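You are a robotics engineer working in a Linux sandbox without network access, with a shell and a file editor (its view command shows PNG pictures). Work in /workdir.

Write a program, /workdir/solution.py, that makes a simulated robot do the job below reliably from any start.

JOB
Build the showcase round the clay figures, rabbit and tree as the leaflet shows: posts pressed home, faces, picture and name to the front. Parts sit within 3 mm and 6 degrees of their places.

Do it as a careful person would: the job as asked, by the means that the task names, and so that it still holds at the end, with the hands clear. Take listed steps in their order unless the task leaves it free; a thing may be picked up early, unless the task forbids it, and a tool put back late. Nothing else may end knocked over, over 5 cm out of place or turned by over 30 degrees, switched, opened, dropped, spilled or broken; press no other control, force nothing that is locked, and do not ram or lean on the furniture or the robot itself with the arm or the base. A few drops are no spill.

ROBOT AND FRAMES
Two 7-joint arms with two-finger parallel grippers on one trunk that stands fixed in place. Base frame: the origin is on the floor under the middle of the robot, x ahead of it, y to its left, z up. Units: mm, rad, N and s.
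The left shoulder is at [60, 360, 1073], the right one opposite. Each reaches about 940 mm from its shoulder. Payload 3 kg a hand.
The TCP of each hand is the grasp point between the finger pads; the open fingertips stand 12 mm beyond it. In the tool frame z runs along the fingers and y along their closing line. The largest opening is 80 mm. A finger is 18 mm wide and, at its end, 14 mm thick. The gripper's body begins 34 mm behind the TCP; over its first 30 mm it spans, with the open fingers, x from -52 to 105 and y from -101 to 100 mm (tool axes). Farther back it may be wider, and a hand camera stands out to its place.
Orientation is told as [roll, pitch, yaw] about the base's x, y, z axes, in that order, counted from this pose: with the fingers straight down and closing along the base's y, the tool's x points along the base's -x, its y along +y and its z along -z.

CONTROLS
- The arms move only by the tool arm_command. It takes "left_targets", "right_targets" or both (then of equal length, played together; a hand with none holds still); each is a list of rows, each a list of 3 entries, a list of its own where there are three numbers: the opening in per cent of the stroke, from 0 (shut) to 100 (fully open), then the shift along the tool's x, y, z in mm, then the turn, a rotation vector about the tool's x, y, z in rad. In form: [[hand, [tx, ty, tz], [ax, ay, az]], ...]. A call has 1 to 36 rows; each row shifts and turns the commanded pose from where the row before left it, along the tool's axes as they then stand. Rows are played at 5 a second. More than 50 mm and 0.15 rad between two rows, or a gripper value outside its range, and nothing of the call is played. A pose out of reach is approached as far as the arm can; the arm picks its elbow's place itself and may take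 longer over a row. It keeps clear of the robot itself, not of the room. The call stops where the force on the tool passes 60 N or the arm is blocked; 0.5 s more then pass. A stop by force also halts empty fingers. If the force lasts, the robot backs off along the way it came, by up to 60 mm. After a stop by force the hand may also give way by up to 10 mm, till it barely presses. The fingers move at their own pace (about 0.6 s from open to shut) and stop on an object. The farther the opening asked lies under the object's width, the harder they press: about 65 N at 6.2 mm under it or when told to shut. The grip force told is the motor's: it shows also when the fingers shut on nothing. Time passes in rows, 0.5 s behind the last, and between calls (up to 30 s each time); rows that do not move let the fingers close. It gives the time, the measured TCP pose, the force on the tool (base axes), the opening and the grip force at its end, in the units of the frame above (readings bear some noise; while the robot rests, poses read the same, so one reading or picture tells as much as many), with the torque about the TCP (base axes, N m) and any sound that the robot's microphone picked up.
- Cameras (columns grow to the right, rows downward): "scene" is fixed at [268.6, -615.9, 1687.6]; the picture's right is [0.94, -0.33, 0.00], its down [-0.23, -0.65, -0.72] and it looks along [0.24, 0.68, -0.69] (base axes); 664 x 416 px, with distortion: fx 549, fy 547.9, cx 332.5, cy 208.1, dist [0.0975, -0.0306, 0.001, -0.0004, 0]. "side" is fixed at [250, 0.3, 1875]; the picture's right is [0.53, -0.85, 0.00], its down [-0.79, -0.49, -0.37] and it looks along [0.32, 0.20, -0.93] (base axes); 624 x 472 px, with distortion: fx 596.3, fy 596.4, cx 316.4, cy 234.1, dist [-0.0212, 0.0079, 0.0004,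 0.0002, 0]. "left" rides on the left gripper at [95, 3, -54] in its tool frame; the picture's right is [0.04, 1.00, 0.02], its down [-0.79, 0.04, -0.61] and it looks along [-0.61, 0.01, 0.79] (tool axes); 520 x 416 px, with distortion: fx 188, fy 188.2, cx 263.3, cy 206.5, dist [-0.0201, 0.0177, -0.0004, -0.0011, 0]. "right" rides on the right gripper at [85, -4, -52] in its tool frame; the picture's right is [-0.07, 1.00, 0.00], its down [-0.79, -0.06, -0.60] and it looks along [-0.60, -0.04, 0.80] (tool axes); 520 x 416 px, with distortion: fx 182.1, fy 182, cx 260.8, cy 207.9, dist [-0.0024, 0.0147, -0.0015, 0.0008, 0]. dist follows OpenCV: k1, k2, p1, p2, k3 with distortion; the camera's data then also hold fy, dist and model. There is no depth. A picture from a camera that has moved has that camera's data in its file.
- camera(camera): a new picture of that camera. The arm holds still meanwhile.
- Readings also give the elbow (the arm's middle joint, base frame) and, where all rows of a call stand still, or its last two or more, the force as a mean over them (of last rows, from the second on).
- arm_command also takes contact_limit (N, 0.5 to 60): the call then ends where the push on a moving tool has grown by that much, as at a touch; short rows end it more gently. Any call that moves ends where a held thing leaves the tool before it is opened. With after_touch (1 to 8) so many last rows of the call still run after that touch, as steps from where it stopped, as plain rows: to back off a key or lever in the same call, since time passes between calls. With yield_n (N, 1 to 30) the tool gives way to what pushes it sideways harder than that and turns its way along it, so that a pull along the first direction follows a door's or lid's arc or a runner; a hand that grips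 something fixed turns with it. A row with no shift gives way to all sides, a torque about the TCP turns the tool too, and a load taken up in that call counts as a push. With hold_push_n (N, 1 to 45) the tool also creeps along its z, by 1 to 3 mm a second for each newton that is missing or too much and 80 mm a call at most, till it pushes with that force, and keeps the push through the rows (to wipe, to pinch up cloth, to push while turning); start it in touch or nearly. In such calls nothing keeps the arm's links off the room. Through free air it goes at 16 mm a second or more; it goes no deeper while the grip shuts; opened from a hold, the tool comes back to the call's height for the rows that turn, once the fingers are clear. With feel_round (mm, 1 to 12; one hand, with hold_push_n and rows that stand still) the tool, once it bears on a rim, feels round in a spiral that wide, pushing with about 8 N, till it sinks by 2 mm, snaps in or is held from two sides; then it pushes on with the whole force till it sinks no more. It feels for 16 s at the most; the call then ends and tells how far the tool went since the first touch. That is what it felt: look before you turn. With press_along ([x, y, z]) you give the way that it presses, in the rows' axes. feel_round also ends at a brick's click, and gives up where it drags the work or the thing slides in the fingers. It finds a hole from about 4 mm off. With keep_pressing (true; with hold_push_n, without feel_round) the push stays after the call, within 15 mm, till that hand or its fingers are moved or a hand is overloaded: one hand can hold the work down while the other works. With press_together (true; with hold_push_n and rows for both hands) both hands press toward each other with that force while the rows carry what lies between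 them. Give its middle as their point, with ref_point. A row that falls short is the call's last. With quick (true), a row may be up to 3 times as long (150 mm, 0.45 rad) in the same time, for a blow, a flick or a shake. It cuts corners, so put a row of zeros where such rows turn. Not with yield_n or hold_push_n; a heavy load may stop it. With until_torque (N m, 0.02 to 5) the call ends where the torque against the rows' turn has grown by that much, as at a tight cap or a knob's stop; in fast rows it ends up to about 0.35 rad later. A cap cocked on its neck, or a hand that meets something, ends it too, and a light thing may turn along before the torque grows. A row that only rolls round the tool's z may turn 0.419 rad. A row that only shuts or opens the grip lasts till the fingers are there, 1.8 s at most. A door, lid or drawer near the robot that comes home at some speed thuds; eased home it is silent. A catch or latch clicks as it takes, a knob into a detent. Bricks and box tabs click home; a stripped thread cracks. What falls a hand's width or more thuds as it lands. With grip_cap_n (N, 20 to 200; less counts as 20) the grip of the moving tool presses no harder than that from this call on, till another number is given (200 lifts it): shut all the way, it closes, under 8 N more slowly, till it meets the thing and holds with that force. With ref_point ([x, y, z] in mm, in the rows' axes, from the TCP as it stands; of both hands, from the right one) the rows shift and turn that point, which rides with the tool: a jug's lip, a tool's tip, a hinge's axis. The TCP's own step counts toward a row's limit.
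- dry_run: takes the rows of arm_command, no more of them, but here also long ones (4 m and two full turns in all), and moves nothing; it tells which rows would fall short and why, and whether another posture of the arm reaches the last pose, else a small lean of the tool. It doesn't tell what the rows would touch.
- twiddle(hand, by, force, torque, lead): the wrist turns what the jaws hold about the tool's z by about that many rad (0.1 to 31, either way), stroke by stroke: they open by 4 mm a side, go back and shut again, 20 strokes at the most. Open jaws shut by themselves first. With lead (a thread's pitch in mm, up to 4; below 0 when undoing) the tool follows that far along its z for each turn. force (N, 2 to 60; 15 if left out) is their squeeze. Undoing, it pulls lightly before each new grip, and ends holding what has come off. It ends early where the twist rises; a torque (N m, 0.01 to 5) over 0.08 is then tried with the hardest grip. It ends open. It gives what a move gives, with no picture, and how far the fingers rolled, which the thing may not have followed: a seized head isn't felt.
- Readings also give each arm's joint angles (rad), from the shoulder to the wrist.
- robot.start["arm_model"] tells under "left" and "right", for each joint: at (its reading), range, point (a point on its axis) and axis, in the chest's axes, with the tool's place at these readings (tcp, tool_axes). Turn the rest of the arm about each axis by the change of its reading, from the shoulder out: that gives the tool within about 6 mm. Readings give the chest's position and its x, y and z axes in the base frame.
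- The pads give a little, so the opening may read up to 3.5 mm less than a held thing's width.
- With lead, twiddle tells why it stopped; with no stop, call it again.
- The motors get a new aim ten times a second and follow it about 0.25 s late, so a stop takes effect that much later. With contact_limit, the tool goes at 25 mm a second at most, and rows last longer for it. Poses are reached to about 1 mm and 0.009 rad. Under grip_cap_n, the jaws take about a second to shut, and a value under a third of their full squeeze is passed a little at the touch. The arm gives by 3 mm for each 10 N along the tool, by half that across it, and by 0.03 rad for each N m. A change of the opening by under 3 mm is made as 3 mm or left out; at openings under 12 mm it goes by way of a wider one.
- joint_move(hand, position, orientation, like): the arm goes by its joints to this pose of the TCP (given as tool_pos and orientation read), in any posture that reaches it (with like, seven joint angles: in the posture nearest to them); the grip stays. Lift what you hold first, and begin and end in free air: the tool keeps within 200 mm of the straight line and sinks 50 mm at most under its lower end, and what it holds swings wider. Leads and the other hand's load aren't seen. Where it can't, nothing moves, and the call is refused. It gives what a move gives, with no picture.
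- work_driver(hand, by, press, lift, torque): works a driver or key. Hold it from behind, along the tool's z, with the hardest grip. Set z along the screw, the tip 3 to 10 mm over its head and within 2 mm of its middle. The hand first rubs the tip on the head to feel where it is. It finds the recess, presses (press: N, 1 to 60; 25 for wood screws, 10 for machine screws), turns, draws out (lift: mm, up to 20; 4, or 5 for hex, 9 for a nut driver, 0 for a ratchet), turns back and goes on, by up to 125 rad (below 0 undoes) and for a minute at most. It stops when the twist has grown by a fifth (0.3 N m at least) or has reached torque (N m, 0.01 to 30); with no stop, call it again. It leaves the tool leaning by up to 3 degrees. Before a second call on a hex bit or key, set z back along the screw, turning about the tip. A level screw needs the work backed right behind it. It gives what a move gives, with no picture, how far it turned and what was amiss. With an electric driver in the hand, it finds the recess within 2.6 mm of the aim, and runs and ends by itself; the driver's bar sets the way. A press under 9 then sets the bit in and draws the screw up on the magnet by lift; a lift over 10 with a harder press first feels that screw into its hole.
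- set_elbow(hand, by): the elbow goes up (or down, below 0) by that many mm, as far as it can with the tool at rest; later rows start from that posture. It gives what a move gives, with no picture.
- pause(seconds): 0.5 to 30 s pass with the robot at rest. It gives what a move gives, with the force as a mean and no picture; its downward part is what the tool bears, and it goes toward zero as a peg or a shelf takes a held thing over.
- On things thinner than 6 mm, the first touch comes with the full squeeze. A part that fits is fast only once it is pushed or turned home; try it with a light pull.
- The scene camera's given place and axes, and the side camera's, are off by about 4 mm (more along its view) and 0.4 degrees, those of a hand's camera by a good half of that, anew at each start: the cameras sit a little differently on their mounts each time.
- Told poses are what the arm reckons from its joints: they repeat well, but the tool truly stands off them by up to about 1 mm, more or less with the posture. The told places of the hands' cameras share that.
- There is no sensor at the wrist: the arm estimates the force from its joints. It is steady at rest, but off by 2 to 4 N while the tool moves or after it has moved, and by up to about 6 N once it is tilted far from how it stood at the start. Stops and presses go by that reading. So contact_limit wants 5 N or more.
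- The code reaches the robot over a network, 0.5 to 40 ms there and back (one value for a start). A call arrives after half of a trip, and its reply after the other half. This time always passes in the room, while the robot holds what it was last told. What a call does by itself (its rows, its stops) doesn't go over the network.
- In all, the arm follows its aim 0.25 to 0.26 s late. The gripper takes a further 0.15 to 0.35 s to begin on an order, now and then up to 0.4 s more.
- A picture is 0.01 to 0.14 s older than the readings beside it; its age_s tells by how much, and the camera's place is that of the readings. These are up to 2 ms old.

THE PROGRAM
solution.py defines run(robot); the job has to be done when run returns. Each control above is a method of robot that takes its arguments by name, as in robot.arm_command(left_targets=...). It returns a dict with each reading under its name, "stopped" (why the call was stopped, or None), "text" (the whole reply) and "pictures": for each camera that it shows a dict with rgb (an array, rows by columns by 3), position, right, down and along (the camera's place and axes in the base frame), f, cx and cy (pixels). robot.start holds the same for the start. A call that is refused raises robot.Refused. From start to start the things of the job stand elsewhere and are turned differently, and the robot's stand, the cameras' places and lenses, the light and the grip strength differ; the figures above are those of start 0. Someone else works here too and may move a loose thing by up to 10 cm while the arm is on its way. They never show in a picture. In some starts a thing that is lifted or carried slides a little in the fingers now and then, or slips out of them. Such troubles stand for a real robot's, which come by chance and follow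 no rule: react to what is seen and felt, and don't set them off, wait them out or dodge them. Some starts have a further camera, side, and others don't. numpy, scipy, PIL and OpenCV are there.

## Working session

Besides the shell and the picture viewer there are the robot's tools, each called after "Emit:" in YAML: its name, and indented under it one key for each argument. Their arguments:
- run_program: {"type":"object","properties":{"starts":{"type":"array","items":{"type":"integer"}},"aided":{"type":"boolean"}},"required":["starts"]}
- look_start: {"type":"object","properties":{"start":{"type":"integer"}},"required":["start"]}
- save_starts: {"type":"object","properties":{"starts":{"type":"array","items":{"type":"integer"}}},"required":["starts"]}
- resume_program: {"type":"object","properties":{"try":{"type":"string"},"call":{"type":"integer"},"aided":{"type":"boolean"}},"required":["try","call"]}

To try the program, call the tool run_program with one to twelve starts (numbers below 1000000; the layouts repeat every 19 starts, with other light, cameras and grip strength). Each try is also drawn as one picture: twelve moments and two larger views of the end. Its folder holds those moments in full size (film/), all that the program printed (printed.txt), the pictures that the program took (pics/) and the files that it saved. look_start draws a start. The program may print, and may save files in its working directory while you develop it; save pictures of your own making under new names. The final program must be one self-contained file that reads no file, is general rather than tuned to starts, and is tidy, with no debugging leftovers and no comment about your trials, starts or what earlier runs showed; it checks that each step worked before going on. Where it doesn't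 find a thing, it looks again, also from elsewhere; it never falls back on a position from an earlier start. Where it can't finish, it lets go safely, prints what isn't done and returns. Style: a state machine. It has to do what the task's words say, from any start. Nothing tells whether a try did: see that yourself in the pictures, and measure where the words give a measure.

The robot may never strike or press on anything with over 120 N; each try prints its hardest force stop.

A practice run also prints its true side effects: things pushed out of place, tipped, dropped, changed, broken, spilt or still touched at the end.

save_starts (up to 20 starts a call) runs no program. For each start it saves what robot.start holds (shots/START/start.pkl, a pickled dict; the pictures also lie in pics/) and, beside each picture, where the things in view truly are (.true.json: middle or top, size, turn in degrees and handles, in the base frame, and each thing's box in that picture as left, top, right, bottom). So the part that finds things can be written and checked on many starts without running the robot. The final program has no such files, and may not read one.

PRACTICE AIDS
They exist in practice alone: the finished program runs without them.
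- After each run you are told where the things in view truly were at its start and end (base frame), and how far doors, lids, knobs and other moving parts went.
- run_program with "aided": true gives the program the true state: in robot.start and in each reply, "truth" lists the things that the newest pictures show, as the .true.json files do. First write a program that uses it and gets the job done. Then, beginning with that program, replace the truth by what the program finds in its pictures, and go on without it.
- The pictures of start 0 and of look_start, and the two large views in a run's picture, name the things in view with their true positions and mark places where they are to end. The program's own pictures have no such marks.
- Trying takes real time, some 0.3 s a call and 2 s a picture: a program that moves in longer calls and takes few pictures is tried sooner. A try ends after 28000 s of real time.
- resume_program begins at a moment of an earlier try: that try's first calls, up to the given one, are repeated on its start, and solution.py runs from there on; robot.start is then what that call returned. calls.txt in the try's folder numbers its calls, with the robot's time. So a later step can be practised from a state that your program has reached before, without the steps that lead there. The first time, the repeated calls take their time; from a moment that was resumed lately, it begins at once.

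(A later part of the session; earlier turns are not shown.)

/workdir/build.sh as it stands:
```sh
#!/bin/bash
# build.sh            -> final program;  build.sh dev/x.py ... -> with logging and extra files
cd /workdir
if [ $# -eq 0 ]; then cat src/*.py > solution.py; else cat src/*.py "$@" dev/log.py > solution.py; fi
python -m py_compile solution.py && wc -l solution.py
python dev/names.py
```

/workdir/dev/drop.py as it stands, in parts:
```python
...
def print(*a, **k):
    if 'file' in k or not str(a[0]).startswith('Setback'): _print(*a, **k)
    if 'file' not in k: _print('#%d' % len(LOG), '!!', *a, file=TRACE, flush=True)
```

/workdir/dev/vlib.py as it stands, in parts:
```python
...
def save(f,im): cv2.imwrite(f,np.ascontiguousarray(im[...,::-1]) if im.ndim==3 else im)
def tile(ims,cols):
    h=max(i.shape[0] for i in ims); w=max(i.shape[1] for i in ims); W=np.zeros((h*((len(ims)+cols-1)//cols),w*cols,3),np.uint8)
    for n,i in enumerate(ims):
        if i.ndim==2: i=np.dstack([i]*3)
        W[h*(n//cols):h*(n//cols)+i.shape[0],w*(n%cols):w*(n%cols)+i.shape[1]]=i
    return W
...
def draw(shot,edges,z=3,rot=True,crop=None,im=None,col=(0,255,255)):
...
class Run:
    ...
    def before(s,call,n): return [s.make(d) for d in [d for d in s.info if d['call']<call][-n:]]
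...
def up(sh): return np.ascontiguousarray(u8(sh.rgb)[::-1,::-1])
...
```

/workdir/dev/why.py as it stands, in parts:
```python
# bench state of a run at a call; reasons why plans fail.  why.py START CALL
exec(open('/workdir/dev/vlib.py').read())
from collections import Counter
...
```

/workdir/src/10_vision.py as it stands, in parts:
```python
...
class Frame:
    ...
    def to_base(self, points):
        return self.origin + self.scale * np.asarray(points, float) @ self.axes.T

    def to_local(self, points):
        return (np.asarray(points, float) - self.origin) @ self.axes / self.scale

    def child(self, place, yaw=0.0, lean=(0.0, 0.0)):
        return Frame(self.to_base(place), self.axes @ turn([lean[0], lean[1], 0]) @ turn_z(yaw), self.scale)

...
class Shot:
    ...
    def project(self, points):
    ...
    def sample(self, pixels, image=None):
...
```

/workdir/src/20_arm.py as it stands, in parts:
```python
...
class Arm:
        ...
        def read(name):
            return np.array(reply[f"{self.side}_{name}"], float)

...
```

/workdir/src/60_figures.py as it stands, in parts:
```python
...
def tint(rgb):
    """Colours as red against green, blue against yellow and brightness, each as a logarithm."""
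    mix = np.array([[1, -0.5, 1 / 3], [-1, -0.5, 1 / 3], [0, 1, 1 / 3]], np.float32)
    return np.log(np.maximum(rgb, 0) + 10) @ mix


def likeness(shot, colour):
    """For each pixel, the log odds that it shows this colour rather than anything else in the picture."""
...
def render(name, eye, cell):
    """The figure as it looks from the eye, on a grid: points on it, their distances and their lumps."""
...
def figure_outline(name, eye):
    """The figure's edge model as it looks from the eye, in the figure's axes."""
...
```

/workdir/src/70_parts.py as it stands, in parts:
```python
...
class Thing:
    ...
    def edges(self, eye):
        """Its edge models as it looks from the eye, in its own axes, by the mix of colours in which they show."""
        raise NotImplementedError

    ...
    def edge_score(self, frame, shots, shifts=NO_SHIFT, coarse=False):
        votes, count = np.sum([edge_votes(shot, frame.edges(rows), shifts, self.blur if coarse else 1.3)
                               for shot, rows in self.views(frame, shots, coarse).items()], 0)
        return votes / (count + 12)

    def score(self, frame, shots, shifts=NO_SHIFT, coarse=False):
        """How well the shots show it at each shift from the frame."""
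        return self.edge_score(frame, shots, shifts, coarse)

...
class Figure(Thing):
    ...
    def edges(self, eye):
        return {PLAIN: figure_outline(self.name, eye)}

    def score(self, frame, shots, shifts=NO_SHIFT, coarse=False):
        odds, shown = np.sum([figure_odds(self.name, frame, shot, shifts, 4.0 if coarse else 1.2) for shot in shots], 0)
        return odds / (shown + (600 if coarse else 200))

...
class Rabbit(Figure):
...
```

```bash
cd /workdir && ./build.sh dev/trace.py && grep -n "def edge_score" -A 128 src/70_parts.py; sed -n 60,120p dev/vlib.py
```

```text
2156 solution.py
165:    def edge_score(self, frame, shots, shifts=NO_SHIFT, coarse=False):
166-        votes, count = np.sum([edge_votes(shot, frame.edges(rows), shifts, self.blur if coarse else 1.3)
167-                               for shot, rows in self.views(frame, shots, coarse).items()], 0)
168-        return votes / (count + 12)
169-
170-    def score(self, frame, shots, shifts=NO_SHIFT, coarse=False):
171-        """How well the shots show it at each shift from the frame."""
172-        return self.edge_score(frame, shots, shifts, coarse)
173-
174-    def judged(self, frame, shots):
175-        """How surely the shots show it at the frame, and that frame."""
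176-        return self.edge_score(frame, shots)[0], frame
177-
178-    def best_of(self, frames, shots, shifts, coarse=False, judge=None):
179-        scores = np.array([(judge or self.score)(frame, shots, shifts, coarse) for frame in frames])
180-        which, where = np.unravel_index(np.argmax(scores), scores.shape)
181-        return scores[which, where], frames[which].shifted(shifts[where])
182-
183-    def fit(self, frame, shots, spread, about=None, reaches=(4, 3, 2)):
184-        """The frame that lays its edges on those in the shots."""
185-        about, change = about or frame.child((0, 0, self.height / 2)), np.zeros(6)
186-        for reach in reaches:
187-            views = self.views(frame.nudged(about, change), shots)
188-            change = fit_edges(list(views), lambda x, shot: frame.nudged(about, x).edges(views[shot]),
189-                               change, spread, (reach,), prior=np.zeros(6)).x
190-        return frame.nudged(about, change)
191-
192-    def measure(self, frame, shots):
193-        """Its exact frame from a rough one, both in the base frame, with the score."""
194-        turned = [frame.child((0, 0, 0), yaw) for yaw in (-0.06, 0, 0.06)]
195-        return self.judged(self.fit(self.best_of(turned, shots, level_shifts(6, 1.5))[1], shots, self.spread), shots)
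196-
197-    def measure_fallen(self, frame, shots):
198-        """The same where it may lie at any height and slant."""
199-        ways = np.vstack([np.zeros(6), np.eye(6)[3:], -np.eye(6)[3:]])
200-        for step, angle in ((4.0, 0.2), (2.5, 0.12), (1.6, 0.08), (1.0, 0.04)):
201-            about = Frame(self.middle(frame), frame.axes)
202-            frames = [frame.nudged(about, angle * way) for way in ways] + self.twins(frame)
203-            shifts = np.array(list(itertools.product(spaced(3.1 * step, step), repeat=3)))
204-            frame = self.best_of(frames, shots, shifts, coarse=step > 2)[1]
205-        fits = [self.fit(start, shots, (3, 3, 3, 0.06, 0.06, 0.06)) for start in [frame] + self.twins(frame)[:1]]
206-        return self.judged(self.best_of(fits, shots, NO_SHIFT)[1], shots)
207-
208-    def oriented(self, frame, shots):
209-        """The frame, turned the way round that the shots show."""
210-        return frame
211-
212-    def measure_held(self, held, shot):
213-        """Its frame in the tool's axes; it is taken to have slid only where that fits the picture clearly better."""
214-        frame = shot.tool.carry(held)
215-        swung = [frame.nudged(shot.tool, np.array([0, 0, 0, 0, swing, 0])) for swing in spaced(0.2, 0.025)]
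216-        slid = self.best_of(swung, [shot], np.outer(np.arange(-4, 32), -UP), judge=self.edge_score)[1]
217-        fits = [self.fit(start, [shot], self.play, shot.tool, (5, 3, 2)) for start in (frame, slid)]
218-        scores = [self.edge_score(fit, [shot])[0] for fit in fits]
219-        return max(scores), shot.tool.sees(fits[int(scores[1] > scores[0] + 0.06)])
220-
221-    def matches(self, board, shots, tiles, fallen):
222-        """The scores and frames of the best matches on the tiles, each of which is an array of spots on the board."""
223-        stances, measure = (self.falls(), self.measure_fallen) if fallen else (self.stances(), self.measure)
224-        peaks = [self.best_of([board.child(spots[0]).carry(stance) for stance in stances], shots,
225-                              board.to_base(spots) - board.to_base(spots[0]), coarse=True) for spots in tiles if stances]
226-        peaks.sort(key=lambda peak: -peak[0])
227-        return [measure(frame, shots) for score, frame in peaks[:8] if score > 0.7 * peaks[0][0]]
228-
229-
230-class Figure(Thing):
231-    side, entry, squeeze, push, sway, recline = "left", 5.0, GENTLE, 6.0, 0.15, (14.0, -0.1)
232-    spread, play = (3, 3, 0.3, 0.002, 0.002, 0.15), (1.5, 1, 1, 0.05, 0.08, 0.04)
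233-    sights, leeway = (0.5, -0.3, -1.3, -2.5), (2.8, 0.06)
234-    holds = []  # where it is gripped, with its width there; all but the first only serve when it lies
235-
236-    def __init__(self, name):
237-        super().__init__(name, (*SEATS[name], PLINTH_TOP - self.entry))
238-
239-    def edges(self, eye):
240-        return {PLAIN: figure_outline(self.name, eye)}
241-
242-    def score(self, frame, shots, shifts=NO_SHIFT, coarse=False):
243-        odds, shown = np.sum([figure_odds(self.name, frame, shot, shifts, 4.0 if coarse else 1.2) for shot in shots], 0)
244-        return odds / (shown + (600 if coarse else 200))
245-
246-    def judged(self, frame, shots):
247-        """Both its outline and its colours have to fit."""
248-        return min(self.edge_score(frame, shots)[0], 0.7 * self.score(frame, shots)[0]), frame
249-
250-    def measure(self, frame, shots):
251-        frame = self.best_of([frame], shots, level_shifts(10, 2), coarse=True)[1]
252-        turned = [frame.child((0, 0, 0), yaw) for yaw in turns(24 // self.symmetry)]
253-        return self.judged(self.fit(self.best_of(turned, shots, level_shifts(4, 1))[1], shots, self.spread), shots)
254-
255-    def falls(self):
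256-        return [self.laid(heading, roll) for heading in turns(12) for roll in turns(2 if self.symmetry == 1 else 1)]
257-
258-    def twins(self, frame):
259-        return [frame.child((0, 0, 0), yaw) for yaw in turns(12 // self.symmetry)[1:]]
260-
261-    def grasps(self, scale):
262-        return [Grasp(point, yaw, pitch, width * scale, width * scale + 10, rank)
263-                for rank, (point, width) in enumerate(self.holds if self.lying else self.holds[:1])
264-                for yaw in turns(48) for pitch in self.pitches]
265-
266-    def stands(self):
267-        return [LEVEL.child((0, 0, 0), yaw) for yaw in turns(12)]
268-
269-    def goals(self, plinth):
270-        """Where there is no room to seat it facing the front, it is seated as nearly so as can be, and taken anew."""
271-        seat = plinth.carry(self.home)
272-        return super().goals(plinth) + [(6 + abs(wrap(yaw)), seat.child((0, 0, 0), yaw)) for yaw in turns(12)[1:]]
273-
274-
275-class Doll(Figure):
276-    bulk = [(0, 0, 16, 45), (0, 0, 14, 66), (0, 0, 10, 72), (0, 0, 6, 80)]
277-    holds = [((0, 0.5, 61), 26.5), ((0, 0, 27), 28.0), ((0, 0, 5), 30.0)]
278-
279-
280-class Rabbit(Figure):
281-    bulk = [(0, 0, 15, 8), (0, 0, 12, 36), (0, 0, 8, 50)]
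282-    holds = [((0, 0, 5), 30.0)]
283-
284-    def grasps(self, scale):
285-        """It sits steadiest when taken by the sides of its body; by its head or from front to back it may turn."""
286-        return [Grasp((0, y, tips_over(floor, pitch, scale)) - 4 * math.sin(pitch) * turn_z(yaw)[:, 1], yaw, pitch,
287-                      width * scale, width * scale + 10, cost + 2.5 * abs(math.sin(yaw)))
288-                for y, floor, width, cost in ((0.3, 7.5, 20.0, 0.0), (-3.6, 22.0, 15.5, 4.0))
289-                for yaw in turns(48) for pitch in self.pitches] + (super().grasps(scale) if self.lying else [])
290-
291-
292-class Tree(Figure):
293-    bulk = [(0, 0, 20, 36), (0, 0, 17, 52), (0, 0, 12, 70), (0, 0, 9, 78), (0, 0, 5, 85)]
R0=np.diag([-1.,1.,-1.])
def rpy(r,p,y): return Rot.from_euler('xyz',[r,p,y]).as_matrix()@R0
def mount(run,h):
    T=[];M=[]
    for p in shots(run,'fingers',h)[1:]:
        r=p['last']; sh=Shot(p); R=rpy(*r[h+'_orientation']); T.append(sh.told_axes@(sh.told_place-r[h+'_tool_pos'])); M.append(sh.told_axes@R)
    u,_,vt=np.linalg.svd(np.mean(M,0)); M0=u@vt
    mount.sd=(np.std(T,0),np.std([Rot.from_matrix(M0.T@m).as_rotvec() for m in M],0)*1000)
    return M0.T@np.mean(T,0),M0
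def toolof(sh,m):
    R=sh.told_axes.T@m[1]; return sh.told_place-R@m[0],R
def srect(sh,O,U,V,nu,nv):
    u,v=np.meshgrid(np.arange(nu),np.arange(nv)); P=np.array(O)+u[...,None]*np.array(U)+v[...,None]*np.array(V)
    return np.clip(sh.sample(sh.project(P)),0,255).astype(np.uint8)
def cshots(s,tag,h):
    X=pickle.load(open('/workdir/dev/cal3.pkl','rb'))[s,h]; run=f'004_start{s}'; m=mount(run,h); S=[]
    for p in shots(run,tag,h):
        sh=Shot(p,X[5:11]); sh.tool=toolof(sh,m); S.append(sh)
    A=turn_z(X[3])*X[4]; O=X[:3]-A[:,2]*22
    return S,O,A
def placed(edges, origin, axes, scale=1.0):
    return np.c_[origin + scale * edges[:, :3] @ axes.T, edges[:, 3:6] @ axes.T, edges[:, 6:9] @ axes.T]



def lastrun(s): return sorted(glob.glob(f'/workdir/runs/*_start{s}'))[-1].split('/')[-1]
class Run:
    def __init__(s,run):
        if isinstance(run,int): run=lastrun(run)
        D=pickle.load(open(f'/workdir/runs/{run}/log.pkl','rb')); s.name=run; s.log=D['log']; s.start=D['start']; s.notes=D['notes']; s.info=D['shots']; s.cache={}; s.tones={}
        files=sorted([f for f in glob.glob(f'/workdir/runs/{run}/pics/*.png') if '/000_' not in f],key=lambda f:int(f.split('/')[-1].split('_')[0]))
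        cams=[i for i,(n,k,r) in enumerate(s.log) if n=='camera']; s.files=dict(zip(cams,files))
    def pic(s,d):
        p=dict(s.log[d['call']][2]['pictures'][d['side']])
        if 'rgb' not in p: p['rgb']=cv2.imread(s.files[d['call']])[...,::-1]
        return p
    def make(s,d):
        if d['call'] in s.cache: return s.cache[d['call']]
        if len(s.cache)>24: s.cache.clear()
        r=s.log[d['call']][2]; sh=s.cache[d['call']]=Shot(s.pic(d),d['fix']); sh.truth=r.get('truth')
        sh.free=np.unpackbits(d['free'])[:sh.free.size].reshape(sh.free.shape); sh.tool=Frame(*d['tool'])
        for k in ('opening','side','tag','call','pose','fix'): setattr(sh,k,d[k])
        sh.board=d['board'] and Frame(*d['board'])
        if sh.side not in s.tones: s.tones[sh.side]=np.mean([s.pic(x)['rgb'].mean((0,1)) for x in [x for x in s.info if x['side']==sh.side][:2]],0).astype(np.float32)
        sh.tone=s.tones[sh.side]; return sh
    def get(s,tag='',side=None,a=0,b=1e9): return [s.make(d) for d in s.info if tag in d['tag'] and side in (None,d['side']) and a<=d['call']<b]
    def at(s,call): return s.make([d for d in s.info if d['call']<=call][-1])
    def before(s,call,n): return [s.make(d) for d in [d for d in s.info if d['call']<call][-n:]]
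    def state(s,call): return [x for x in s.notes['states'] if x['call']<=call][-1]
def u8(a): return np.clip(a,0,255).astype(np.uint8)
def up(sh): return np.ascontiguousarray(u8(sh.rgb)[::-1,::-1])
def label(im,t): im=np.ascontiguousarray(im); cv2.putText(im,str(t),(3,12),0,0.45,(255,0,0),1); return im

KEY={'pink figure':'pink clay','purple figure':'purple clay','rabbit':'clay rabbit','tree':'clay tree'}
def tframe(T,name,k):
    t=[t for t in T if KEY.get(name,name) in t['name']][0]; return Frame([*t['centre'][:2],t['foot_top_z'][0]],turn_z(np.radians(t['yaw'])),k)
import time
```

Emit:
run_program:
  starts: [517,519]
  aided: true

```text
start 517: the program ran to its end; ended at 1284 s after 651 calls; force stops 0; side effects: none; picture: runs/030_start517/film.png
truly, at the start (base frame, mm): pink clay figure middle [831.0, 207.0, 792.0], turned 39.0 degrees; purple clay figure middle [651.0, 342.0, 792.0], turned -155.0 degrees; green clay tree middle [617.0, 249.0, 794.0], turned 174.0 degrees; white clay rabbit middle [622.0, 294.0, 778.0], turned 76.0 degrees; painted blue backdrop middle [775.0, 308.0, 803.0], turned -88.0 degrees; wide clear pane middle [817.0, 309.0, 803.0], turned -88.0 degrees; narrow clear pane middle [733.0, 306.0, 803.0], turned -88.0 degrees; narrow clear pane middle [691.0, 305.0, 803.0], turned -88.0 degrees; showcase lid middle [655.0, -87.0, 775.0], turned -66.0 degrees; gold name plate middle [769.0, -67.0, 769.0], turned 92.0 degrees; grooved corner post middle [824.0, 0.0, 813.0], turned 92.0 degrees; grooved corner post middle [825.0, -43.0, 813.0], turned 92.0 degrees; grooved corner post middle [826.0, -86.0, 813.0], turned -91.0 degrees; grooved corner post middle [827.0, -129.0, 813.0], turned 92.0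 degrees; oblong showcase plinth middle [694.0, 123.0, 765.0], turned -88.0 degrees; showcase work board middle [722.0, 119.0, 756.0], turned -88.0 degrees
truly, at the end (base frame, mm): pink clay figure middle [697.0, 164.0, 807.0], turned -89.0 degrees; purple clay figure middle [699.0, 124.0, 807.0], turned -87.0 degrees; green clay tree middle [729.0, 84.0, 810.0], turned -12.0 degrees; white clay rabbit middle [687.0, 82.0, 794.0], turned -88.0 degrees; painted blue backdrop middle [752.0, 126.0, 821.0], turned -88.0 degrees; wide clear pane middle [819.0, 309.0, 803.0], turned -88.0 degrees; narrow clear pane middle [702.0, 195.0, 821.0], turned 3.0 degrees; narrow clear pane middle [709.0, 55.0, 821.0], turned 3.0 degrees; showcase lid middle [655.0, -87.0, 775.0], turned -66.0 degrees; gold name plate middle [769.0, -67.0, 769.0], turned 92.0 degrees; grooved corner post middle [656.0, 193.0, 821.0], turned 93.0 degrees; grooved corner post middle [749.0, 197.0, 821.0], turned -177.0 degrees; grooved corner post middle [662.0, 52.0, 821.0], turned 3.0 degrees; grooved corner post middle [756.0, 57.0, 821.0], turned 2.0 degrees; apple doll arm middle [798.0, 549.0, 764.0], turned -88.0 degrees; pink doll bodice middle [808.0, 624.0, 768.0], turned -88.0 degrees
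Setback: the left arm did not get there (stopped in row 14 (left hand): the held thing left the tool; the commanded pose is now the measured one)
Setback: the wide pane was not found
Setback: the wide pane was not found
Setback: the wide pane was not found
Setback: the wide pane was not found
Setback: the wide pane was not found
Not done: wide pane, lid, name plate
cpu 139 calls 651 shots 196

start 519: the program ran to its end; ended at 547 s after 202 calls; force stops 0; side effects: none; picture: runs/030_start519/film.png
truly, at the start (base frame, mm): pink clay figure middle [607.0, 228.0, 795.0], turned 159.0 degrees; purple clay figure middle [632.0, 160.0, 795.0], turned 11.0 degrees; green clay tree middle [620.0, 105.0, 797.0], turned 169.0 degrees; white clay rabbit middle [835.0, 67.0, 780.0], turned 36.0 degrees; painted blue backdrop middle [823.0, 172.0, 807.0], turned -91.0 degrees; wide clear pane middle [777.0, 173.0, 807.0], turned -91.0 degrees; narrow clear pane middle [732.0, 174.0, 807.0], turned -91.0 degrees; narrow clear pane middle [686.0, 175.0, 807.0], turned -91.0 degrees; showcase lid middle [638.0, -245.0, 777.0], turned -113.0 degrees; gold name plate middle [749.0, -234.0, 771.0], turned 89.0 degrees; grooved corner post middle [812.0, -164.0, 818.0], turned 89.0 degrees; grooved corner post middle [811.0, -211.0, 818.0], turned 5.0 degrees; grooved corner post middle [810.0, -257.0, 818.0], turned 89.0 degrees; grooved corner post middle [809.0, -304.0, 818.0], turned 89.0 degrees; oblong showcase plinth middle [678.0, -23.0, 766.0], turned -91.0 degrees; showcase work board middle [709.0, -29.0, 756.0], turned -91.0 degrees
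truly, at the end (base frame, mm): pink clay figure middle [607.0, 228.0, 795.0], turned 159.0 degrees; purple clay figure middle [632.0, 160.0, 795.0], turned 11.0 degrees; green clay tree middle [711.0, -69.0, 814.0], turned 73.0 degrees; white clay rabbit middle [835.0, 67.0, 780.0], turned 36.0 degrees; painted blue backdrop middle [823.0, 172.0, 807.0], turned -91.0 degrees; wide clear pane middle [777.0, 173.0, 807.0], turned -91.0 degrees; narrow clear pane middle [732.0, 174.0, 807.0], turned -91.0 degrees; narrow clear pane middle [686.0, 175.0, 807.0], turned -91.0 degrees; showcase lid middle [638.0, -245.0, 777.0], turned -113.0 degrees; gold name plate middle [749.0, -234.0, 771.0], turned 89.0 degrees; grooved corner post middle [812.0, -164.0, 818.0], turned 89.0 degrees; grooved corner post middle [811.0, -211.0, 818.0], turned 5.0 degrees; grooved corner post middle [810.0, -257.0, 818.0], turned 89.0 degrees; grooved corner post middle [809.0, -304.0, 818.0], turned 89.0 degrees; pink doll bodice middle [817.0, 465.0, 768.0], turned -91.0 degrees; teal t-shirt middle [843.0, -523.0, 764.0], its own corners (two of the hem, then the upper outer ends) [[792.0, -545.0, 745.0], [847.0, -517.0, 744.0], [874.0, -585.0, 743.0], [802.0, -407.0, 744.0]], the middle of its top edge [890.0, -489.0, 744.0], 22% lying open
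Setback: the rabbit was not found
Setback: the rabbit was not found
Setback: the rabbit was not found
Setback: the rabbit was not found
Setback: the rabbit was not found
Setback: the rabbit was not found
Setback: the rabbit was not found
Not done: rabbit, pink figure, purple figure, post, post, post, post, backdrop, narrow pane, narrow pane, wide pane, lid, name plate
cpu 199 calls 202 shots 81
```

```bash
cd /workdir; grep -n "pane\|backdrop" runs/030_start517/trace.txt | cut -d: -f2- | cut -c1-170 | head -50; echo; grep "rabbit" runs/030_start519/trace.txt | cut -c1-150 | head -40
```

```text
#477    search backdrop s0.57 (-195.3 88.5 4.0) y0.2 t5.6 cpu 1 | true (-196.0 94.7 2.7) y0 t5
#477 INSPECT backdrop t=972
#483    measure backdrop 3 s0.66 (-196.0 89.2 3.1) y-0.3 t5.4 d1.2 front 0.94 blue 0.37 | true (-196.0 94.7 2.7) y0 t5
#492    held backdrop s0.00 shift [0. 0. 0.] turn [0. 0. 0.] (-196.3 89.6 45.5) y-0.5 t0.1 | true (-196.2 89.4 45.6) y-1 t0
#494    held backdrop s0.00 shift [0. 0. 0.] turn [0. 0. 0.] (-3.0 62.3 150.2) y0.8 t0.0 | true (-2.8 62.6 149.6) y0 t0
#505    search narrow pane s0.44 (-195.2 -0.0 2.8) y0.0 t4.8 cpu 1 | true (-195.3 3.5 2.7) y0 t5
#505    search narrow pane s0.44 (-195.2 -0.0 2.8) y0.0 t4.8 cpu 1 | true (-195.3 3.5 2.7) y0 t5
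#505 INSPECT narrow pane t=1023
#511    measure narrow pane 3 s0.48 (-195.5 -0.8 3.1) y0.2 t5.3 d0.9 blue -0.16 | true (-195.3 3.5 2.7) y0 t5
#520    held narrow pane s0.00 shift [0. 0. 0.] turn [0. 0. 0.] (-195.0 -0.6 45.9) y0.2 t4.1 | true (-194.3 3.5 45.6) y0 t4
#522    held narrow pane s0.00 shift [0. 0. 0.] turn [0. 0. 0.] (73.0 14.6 149.0) y90.8 t0.5 | true (73.1 14.4 148.6) y90 t0
#533    measure narrow pane 2 s0.00 (-195.9 7.4 2.7) y1.3 t4.3 d6.9 blue -0.30 | true (-196.2 48.6 2.7) y0 t5
#533    search narrow pane s0.42 (-195.5 44.5 3.2) y0.0 t5.4 cpu 1 | true (-196.2 48.6 2.7) y0 t5
#533 INSPECT narrow pane t=1077
#539    measure narrow pane 3 s0.40 (-195.6 44.4 3.1) y0.2 t5.2 d0.2 blue -0.16 | true (-196.2 48.6 2.7) y0 t5
#548    held narrow pane s0.00 shift [0. 0. 0.] turn [0. 0. 0.] (-196.6 43.6 45.3) y0.2 t0.1 | true (-196.4 44.3 45.6) y0 t0
#550    held narrow pane s0.00 shift [0. 0. 0.] turn [0. 0. 0.] (-77.3 10.6 150.3) y91.1 t0.2 | true (-77.2 10.0 149.6) y91 t0
#561    search wide pane s0.41 (-113.0 -100.1 0.1) y3.6 t5.6 cpu 1 | true (-195.9 139.8 2.7) y0 t5
#561 INSPECT wide pane t=1129
#567    measure wide pane 3 s0.00 (-110.7 -107.9 0.3) y-0.2 t6.0 d7.6 blue -0.34 | true (-195.9 139.8 2.7) y0 t5
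#567    search wide pane s0.08 (-115.6 -116.1 -11.0) y0.3 t3.4 cpu 0 | true (-195.9 139.8 2.7) y0 t5
#567 !! Setback: the wide pane was not found
#578    search wide pane s0.39 (-100.9 -100.2 0.1) y3.6 t5.7 cpu 1 | true (-195.9 139.8 2.7) y0 t5
#578 INSPECT wide pane t=1155
#586    measure wide pane 4 s0.00 (-100.5 -96.1 -0.4) y7.3 t6.6 d3.8 blue -0.49 | true (-195.9 139.8 2.7) y0 t5
#586    search wide pane s0.06 (-116.0 -113.9 -12.2) y0.2 t3.2 cpu 0 | true (-195.9 139.8 2.7) y0 t5
#586 !! Setback: the wide pane was not found
#597    search wide pane s0.39 (-82.4 -100.1 0.1) y3.6 t5.5 cpu 1 | true (-195.9 139.8 2.7) y0 t5
#597 INSPECT wide pane t=1188
#605    measure wide pane 4 s0.06 (-82.2 -95.8 1.2) y6.8 t4.6 d4.1 blue -0.59 | true (-195.9 139.8 2.7) y0 t5
#605    search wide pane s0.00 (-72.0 -113.9 -11.6) y0.1 t4.2 cpu 0 | true (-195.9 139.8 2.7) y0 t5
#605 !! Setback: the wide pane was not found
#616    search wide pane s0.38 (-70.6 -100.0 0.1) y3.5 t5.4 cpu 1 | true (-195.9 139.8 2.7) y0 t5
#616 INSPECT wide pane t=1220
#624    measure wide pane 4 s0.00 (-70.3 -94.3 -0.1) y6.8 t5.0 d5.4 blue -0.62 | true (-195.9 139.8 2.7) y0 t5
#624    search wide pane s0.09 (-66.5 -114.5 -11.1) y0.3 t4.6 cpu 0 | true (-195.9 139.8 2.7) y0 t5
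#624 !! Setback: the wide pane was not found
#635    search wide pane s0.37 (-164.9 -100.5 0.1) y3.3 t5.6 cpu 1 | true (-195.9 139.8 2.7) y0 t5
#635 INSPECT wide pane t=1253
#643    measure wide pane 4 s0.00 (-170.7 -99.6 -0.2) y6.6 t5.6 d5.4 blue -0.36 | true (-195.9 139.8 2.7) y0 t5
#643    search wide pane s0.09 (-181.3 -116.0 -12.4) y0.2 t4.2 cpu 0 | true (-195.9 139.8 2.7) y0 t5
#643 !! Setback: the wide pane was not found
#651 !! Not done: wide pane, lid, name plate

#32    search rabbit s0.52 (-92.2 151.9 -0.0) y127.5 t0.0 cpu 1 | true (-91.9 150.9 0.2) y127 t0
#32 INSPECT rabbit t=63
#40    measure rabbit 4 s0.39 (-92.5 151.4 -0.0) y126.4 t0.0 d0.6 | true (-91.9 150.9 0.2) y127 t0
#40    search rabbit s0.39 (-92.5 151.4 -0.0) y126.3 t0.0 cpu 1 | true (-91.9 150.9 0.2) y127 t0
#40 !! Setback: the rabbit was not found
#51    search rabbit s0.52 (-92.0 152.2 -0.0) y126.1 t0.0 cpu 15 | true (-91.9 150.9 0.2) y127 t0
#51 INSPECT rabbit t=106
#59    fallen rabbit 4 s0.37 (-92.2 151.9 -0.8) y-176.4 t1.1 d0.9 | true (-91.9 150.9 0.2) y127 t0
#59    search rabbit s0.39 (-92.6 151.3 0.0) y128.0 t0.0 cpu 1 | true (-91.9 150.9 0.2) y127 t0
#59 !! Setback: the rabbit was not found
#70    search rabbit s0.49 (-87.3 162.1 -12.0) y114.4 t0.0 cpu 15 | true (-91.9 150.9 0.2) y127 t0
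#101    search rabbit s0.53 (-92.1 152.1 -0.0) y123.3 t0.0 cpu 15 | true (-91.9 150.9 0.2) y127 t0
#101 INSPECT rabbit t=238
#109    fallen rabbit 4 s0.41 (-91.7 152.1 -0.1) y154.3 t4.2 d0.4 | true (-91.9 150.9 0.2) y127 t0
#109    search rabbit s0.41 (-92.5 151.4 -0.1) y128.3 t0.0 cpu 1 | true (-91.9 150.9 0.2) y127 t0
#109 !! Setback: the rabbit was not found
#120    search rabbit s0.47 (-87.9 162.2 -12.0) y114.0 t0.0 cpu 14 | true (-91.9 150.9 0.2) y127 t0
#120 INSPECT rabbit t=291
#128    fallen rabbit 4 s0.38 (-91.9 151.6 -0.3) y-155.8 t5.5 d16.6 | true (-91.9 150.9 0.2) y127 t0
#128    search rabbit s0.37 (-92.6 151.7 -0.0) y163.1 t0.0 cpu 4 | true (-91.9 150.9 0.2) y127 t0
#128 !! Setback: the rabbit was not found
#139    search rabbit s0.42 (-88.1 163.7 -12.0) y-165.1 t0.0 cpu 14 | true (-91.9 150.9 0.2) y127 t0
#139 INSPECT rabbit t=346
#147    fallen rabbit 4 s0.37 (-91.7 151.7 -0.8) y-148.6 t5.8 d17.2 | true (-91.9 150.9 0.2) y127 t0
#147    search rabbit s0.37 (-92.5 151.4 -0.0) y128.4 t0.0 cpu 4 | true (-91.9 150.9 0.2) y127 t0
#147 !! Setback: the rabbit was not found
#158    search rabbit s0.40 (-88.7 164.0 -12.0) y-168.9 t0.0 cpu 14 | true (-91.9 150.9 0.2) y127 t0
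#158 INSPECT rabbit t=400
#166    fallen rabbit 4 s0.39 (-91.7 150.7 -0.2) y-165.7 t6.9 d18.4 | true (-91.9 150.9 0.2) y127 t0
#166    search rabbit s0.37 (-92.7 151.7 0.1) y172.7 t0.0 cpu 4 | true (-91.9 150.9 0.2) y127 t0
#166 !! Setback: the rabbit was not found
#177    search rabbit s0.40 (-89.0 163.3 -12.0) y-160.1 t0.0 cpu 14 | true (-91.9 150.9 0.2) y127 t0
#181    search rabbit s0.47 (39.2 30.5 48.3) y175.5 t117.1 cpu 13 | true (-91.9 150.9 0.2) y127 t0
#186 INSPECT rabbit t=499
#194    fallen rabbit 4 s0.34 (43.7 30.6 69.2) y175.3 t143.3 d21.7 | true (-91.8 152.6 0.4) y127 t0
#194    search rabbit s0.29 (46.3 29.7 70.3) y-167.3 t124.8 cpu 4 | true (-91.8 152.6 0.4) y127 t0
#194 !! Setback: the rabbit was not found
#202 !! Not done: rabbit, pink figure, purple figure, post, post, post, post, backdrop, narrow pane, narrow pane, wide pane, lid, name plate
```

```bash
cd /workdir && cat > dev/margins.py <<'EOF'
import glob,re,sys,numpy as np,collections
D=collections.defaultdict(dict)
for f in sorted(glob.glob('runs/0[2-9]*_start*/trace.txt')):
    run=f.split('/')[1]; 
    if int(run[:3])<int(sys.argv[1]): continue
    state=''
    for l in open(f):
        m=re.match(r'#\d+ ([A-Z_]+)',l)
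        if m: state=m[1]
        m=re.match(r'#(\d+) +(measure|search|fallen) ([a-z ]+?) (\d )?s(-?[\d.]+) \((\S+) (\S+) (\S+)\).*true \((\S+) (\S+) (\S+)\)',l)
        if not m: continue
        e=np.hypot(float(m[6])-float(m[9]),float(m[7])-float(m[10]))
        if e<7: D[m[3],state,m[2]].setdefault(run[-3:],[]).append(float(m[5]))
for k in sorted(D):
    v=sorted((min(x),r) for r,x in D[k].items())
    if len(v)>3: print(k,len(v),'med %.2f'%np.median([x for x,_ in v]),' '.join('%.2f(%s)'%x for x in v[:5]))
EOF
python dev/margins.py 20
cat > /tmp/a.py <<'EOF'
exec(open('/workdir/dev/vlib.py').read())
R=Run(519); S=R.before(40,4); L=R.before(32,2); B=S[0].board
r=Rabbit('rabbit'); F=B.child((-92.5,151.4,0),np.radians(126.4))
ims=[]
for s in L+S:
    print(s.call,'edge %.2f col %.2f'%(r.edge_score(F,[s])[0], r.score(F,[s])[0]), s.tone)
    ims.append(draw(s,F.edges(figure_outline('rabbit',F.to_local(s.place)))[::3],z=5,crop=14))
    pts,_,which=render('rabbit',F.to_local(s.place),1.2)
    for c,idx in (('grass',[0]),('white',[1,2,3,4])):
        t=tint(s.sample(s.project(F.to_base(pts[np.isin(which,idx)]))))-tint(s.tone); print('   ',c,np.median(t,0),np.median(s.sample(s.project(F.to_base(pts[np.isin(which,idx)])),likeness(s,c))))
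print(r.edge_score(F,S),r.score(F,S))
save('/tmp/m.png',tile([tile(ims,6),tile([up(S[0]),up(S[2]),up(L[0])],3)],1))
EOF
python /tmp/a.py
```

```text
('backdrop', 'INSPECT', 'measure') 43 med 0.69 0.66(353) 0.66(354) 0.66(406) 0.66(412) 0.66(434)
('backdrop', 'SCAN', 'search') 40 med 0.63 0.57(517) 0.58(412) 0.58(440) 0.59(406) 0.60(423)
('lid', 'APPROACH', 'measure') 38 med 0.62 0.57(364) 0.57(444) 0.57(448) 0.58(366) 0.58(402)
('lid', 'CHECK', 'measure') 38 med 0.67 0.62(468) 0.63(361) 0.64(444) 0.64(446) 0.65(353)
('lid', 'INSPECT', 'measure') 38 med 0.67 0.60(446) 0.62(366) 0.63(361) 0.63(444) 0.63(468)
('lid', 'SCAN', 'measure') 6 med 0.66 0.58(361) 0.64(413) 0.65(364) 0.66(362) 0.66(372)
('lid', 'SCAN', 'search') 41 med 0.65 0.58(361) 0.61(372) 0.61(519) 0.62(448) 0.62(467)
('name plate', 'APPROACH', 'measure') 40 med 0.62 0.20(388) 0.44(424) 0.48(420) 0.49(412) 0.50(354)
('name plate', 'CHECK', 'measure') 34 med 0.47 0.35(440) 0.38(382) 0.39(366) 0.41(412) 0.42(413)
('name plate', 'INSPECT', 'measure') 41 med 0.65 0.39(422) 0.44(424) 0.48(357) 0.49(388) 0.51(343)
('name plate', 'SCAN', 'measure') 8 med 0.64 0.56(357) 0.62(372) 0.63(362) 0.63(364) 0.65(388)
('name plate', 'SCAN', 'search') 40 med 0.64 0.46(422) 0.49(424) 0.53(412) 0.54(420) 0.55(440)
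('name plate ', 'SCAN', 'search') 6 med 0.60 0.51(343) 0.54(354) 0.57(357) 0.63(353) 0.64(342)
('narrow pane', 'INSPECT', 'measure') 42 med 0.41 0.34(412) 0.35(408) 0.35(409) 0.37(423) 0.37(434)
('narrow pane', 'SCAN', 'search') 39 med 0.41 0.35(408) 0.35(412) 0.36(372) 0.38(426) 0.38(436)
('pink figure', 'APPROACH', 'measure') 50 med 0.64 0.36(354) 0.52(436) 0.55(429) 0.56(448) 0.57(413)
('pink figure', 'CHECK', 'measure') 49 med 0.66 0.63(357) 0.63(435) 0.63(438) 0.63(441) 0.63(468)
('pink figure', 'INSPECT', 'measure') 50 med 0.65 0.23(436) 0.59(362) 0.59(438) 0.60(392) 0.60(429)
('pink figure', 'REVIEW', 'measure') 17 med 0.61 0.57(391) 0.57(430) 0.59(361) 0.59(404) 0.60(343)
('pink figure', 'SCAN', 'measure') 51 med 0.63 0.54(519) 0.56(434) 0.57(408) 0.58(351) 0.58(362)
('pink figure', 'SCAN', 'search') 45 med 0.63 0.54(434) 0.57(519) 0.58(438) 0.59(362) 0.59(424)
('pink figure ', 'SCAN', 'search') 6 med 0.64 0.62(357) 0.63(343) 0.63(351) 0.65(353) 0.66(342)
('plinth', 'ALIGN', 'measure') 51 med 0.49 0.04(388) 0.24(413) 0.27(429) 0.29(362) 0.39(430)
('plinth', 'CHECK', 'measure') 51 med 0.29 0.25(361) 0.25(446) 0.26(424) 0.26(435) 0.26(467)
('plinth', 'REVIEW', 'measure') 30 med 0.42 0.37(354) 0.37(357) 0.37(388) 0.38(353) 0.38(361)
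('post', 'CHECK', 'measure') 49 med 0.59 0.53(430) 0.54(468) 0.55(364) 0.55(426) 0.56(353)
('post', 'INSPECT', 'fallen') 6 med 0.62 0.56(430) 0.61(366) 0.62(342) 0.63(362) 0.64(448)
('post', 'INSPECT', 'measure') 50 med 0.60 0.52(357) 0.53(343) 0.53(430) 0.54(468) 0.55(361)
('post', 'INSPECT', 'search') 5 med 0.61 0.36(373) 0.56(430) 0.61(366) 0.64(448) 0.66(362)
('post', 'SCAN', 'measure') 50 med 0.62 0.00(404) 0.28(373) 0.53(440) 0.55(436) 0.56(388)
('post', 'SCAN', 'search') 44 med 0.61 0.35(373) 0.52(440) 0.53(388) 0.54(436) 0.57(361)
('post ', 'SCAN', 'search') 6 med 0.60 0.52(351) 0.56(357) 0.58(343) 0.62(353) 0.62(354)
('purple figure', 'APPROACH', 'measure') 50 med 0.57 0.45(386) 0.53(362) 0.53(384) 0.53(444) 0.53(468)
('purple figure', 'CHECK', 'measure') 47 med 0.66 0.61(468) 0.62(384) 0.62(408) 0.62(441) 0.63(362)
('purple figure', 'INSPECT', 'measure') 51 med 0.60 0.55(384) 0.56(435) 0.57(391) 0.57(413) 0.58(343)
('purple figure', 'REVIEW', 'measure') 15 med 0.63 0.59(361) 0.59(430) 0.61(357) 0.61(362) 0.61(404)
('purple figure', 'SCAN', 'measure') 51 med 0.56 0.45(435) 0.47(444) 0.49(342) 0.51(354) 0.51(426)
('purple figure', 'SCAN', 'search') 45 med 0.57 0.46(435) 0.51(384) 0.51(444) 0.52(404) 0.53(517)
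('purple figure ', 'SCAN', 'search') 6 med 0.58 0.52(342) 0.54(354) 0.58(343) 0.58(353) 0.59(351)
('rabbit', 'APPROACH', 'measure') 50 med 0.57 0.25(517) 0.31(357) 0.34(399) 0.36(343) 0.37(382)
('rabbit', 'CHECK', 'measure') 49 med 0.70 0.44(436) 0.63(441) 0.65(362) 0.66(342) 0.66(353)
('rabbit', 'INSPECT', 'fallen') 4 med 0.65 0.37(519) 0.64(399) 0.65(366) 0.66(342)
('rabbit', 'INSPECT', 'measure') 49 med 0.64 0.39(519) 0.42(386) 0.47(517) 0.48(424) 0.55(436)
('rabbit', 'REVIEW', 'measure') 17 med 0.62 0.56(391) 0.57(430) 0.61(357) 0.61(362) 0.61(372)
('rabbit', 'SCAN', 'measure') 35 med 0.58 0.41(362) 0.41(400) 0.41(438) 0.50(436) 0.51(351)
('rabbit', 'SCAN', 'search') 45 med 0.59 0.36(362) 0.36(438) 0.42(400) 0.45(404) 0.45(423)
('rabbit ', 'SCAN', 'search') 6 med 0.57 0.48(343) 0.54(351) 0.56(353) 0.59(342) 0.59(357)
('tree', 'APPROACH', 'measure') 51 med 0.58 0.46(448) 0.47(392) 0.48(423) 0.49(468) 0.50(372)
('tree', 'CHECK', 'measure') 50 med 0.58 0.51(448) 0.53(373) 0.53(468) 0.54(449) 0.55(353)
('tree', 'INSPECT', 'measure') 51 med 0.59 0.39(435) 0.55(353) 0.55(412) 0.55(423) 0.55(437)
('tree', 'REVIEW', 'measure') 19 med 0.61 0.56(361) 0.58(351) 0.58(362) 0.58(519) 0.59(357)
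('tree', 'SCAN', 'measure') 18 med 0.60 0.57(424) 0.57(444) 0.58(362) 0.58(423) 0.58(468)
('tree', 'SCAN', 'search') 45 med 0.61 0.55(384) 0.57(424) 0.57(444) 0.58(423) 0.58(468)
('tree ', 'SCAN', 'search') 6 med 0.64 0.58(343) 0.60(353) 0.63(351) 0.65(354) 0.67(342)
('wide pane', 'INSPECT', 'measure') 40 med 0.42 0.34(437) 0.36(436) 0.37(412) 0.38(408) 0.38(423)
('wide pane', 'SCAN', 'search') 37 med 0.43 0.34(412) 0.34(437) 0.36(436) 0.38(399) 0.38(441)
29 edge 0.46 col 0.77 [113.95 109.49  87.81]
    grass [-0.23 -0.03 -0.43] 0.7863598
    white [-0.1   0.14  0.16] 1.0259737
31 edge 0.46 col 0.90 [113.95 109.49  87.81]
    grass [-0.35 -0.1  -0.47] 1.6781971
    white [-0.08  0.13  0.26] 1.0239975
33 edge 0.61 col 0.91 [113.95 109.49  87.81]
    grass [-0.4  -0.09 -0.48] 1.79149
    white [-0.08  0.14  0.24] 0.86762017
35 edge 0.55 col 0.93 [113.95 109.49  87.81]
    grass [-0.38 -0.09 -0.48] 1.755558
    white [-0.08  0.13  0.19] 0.9466353
37 edge 0.26 col -0.60 [113.95 109.49  87.81]
    grass [-0.25  0.26 -0.09] -1.1913375
    white [-0.25  0.28 -0.09] -1.171794
39 edge 0.53 col 0.78 [113.95 109.49  87.81]
    grass [-0.36 -0.1  -0.9 ] 1.626601
    white [-0.08  0.12 -0.07] 0.7906509
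[0.55] [0.57]
```

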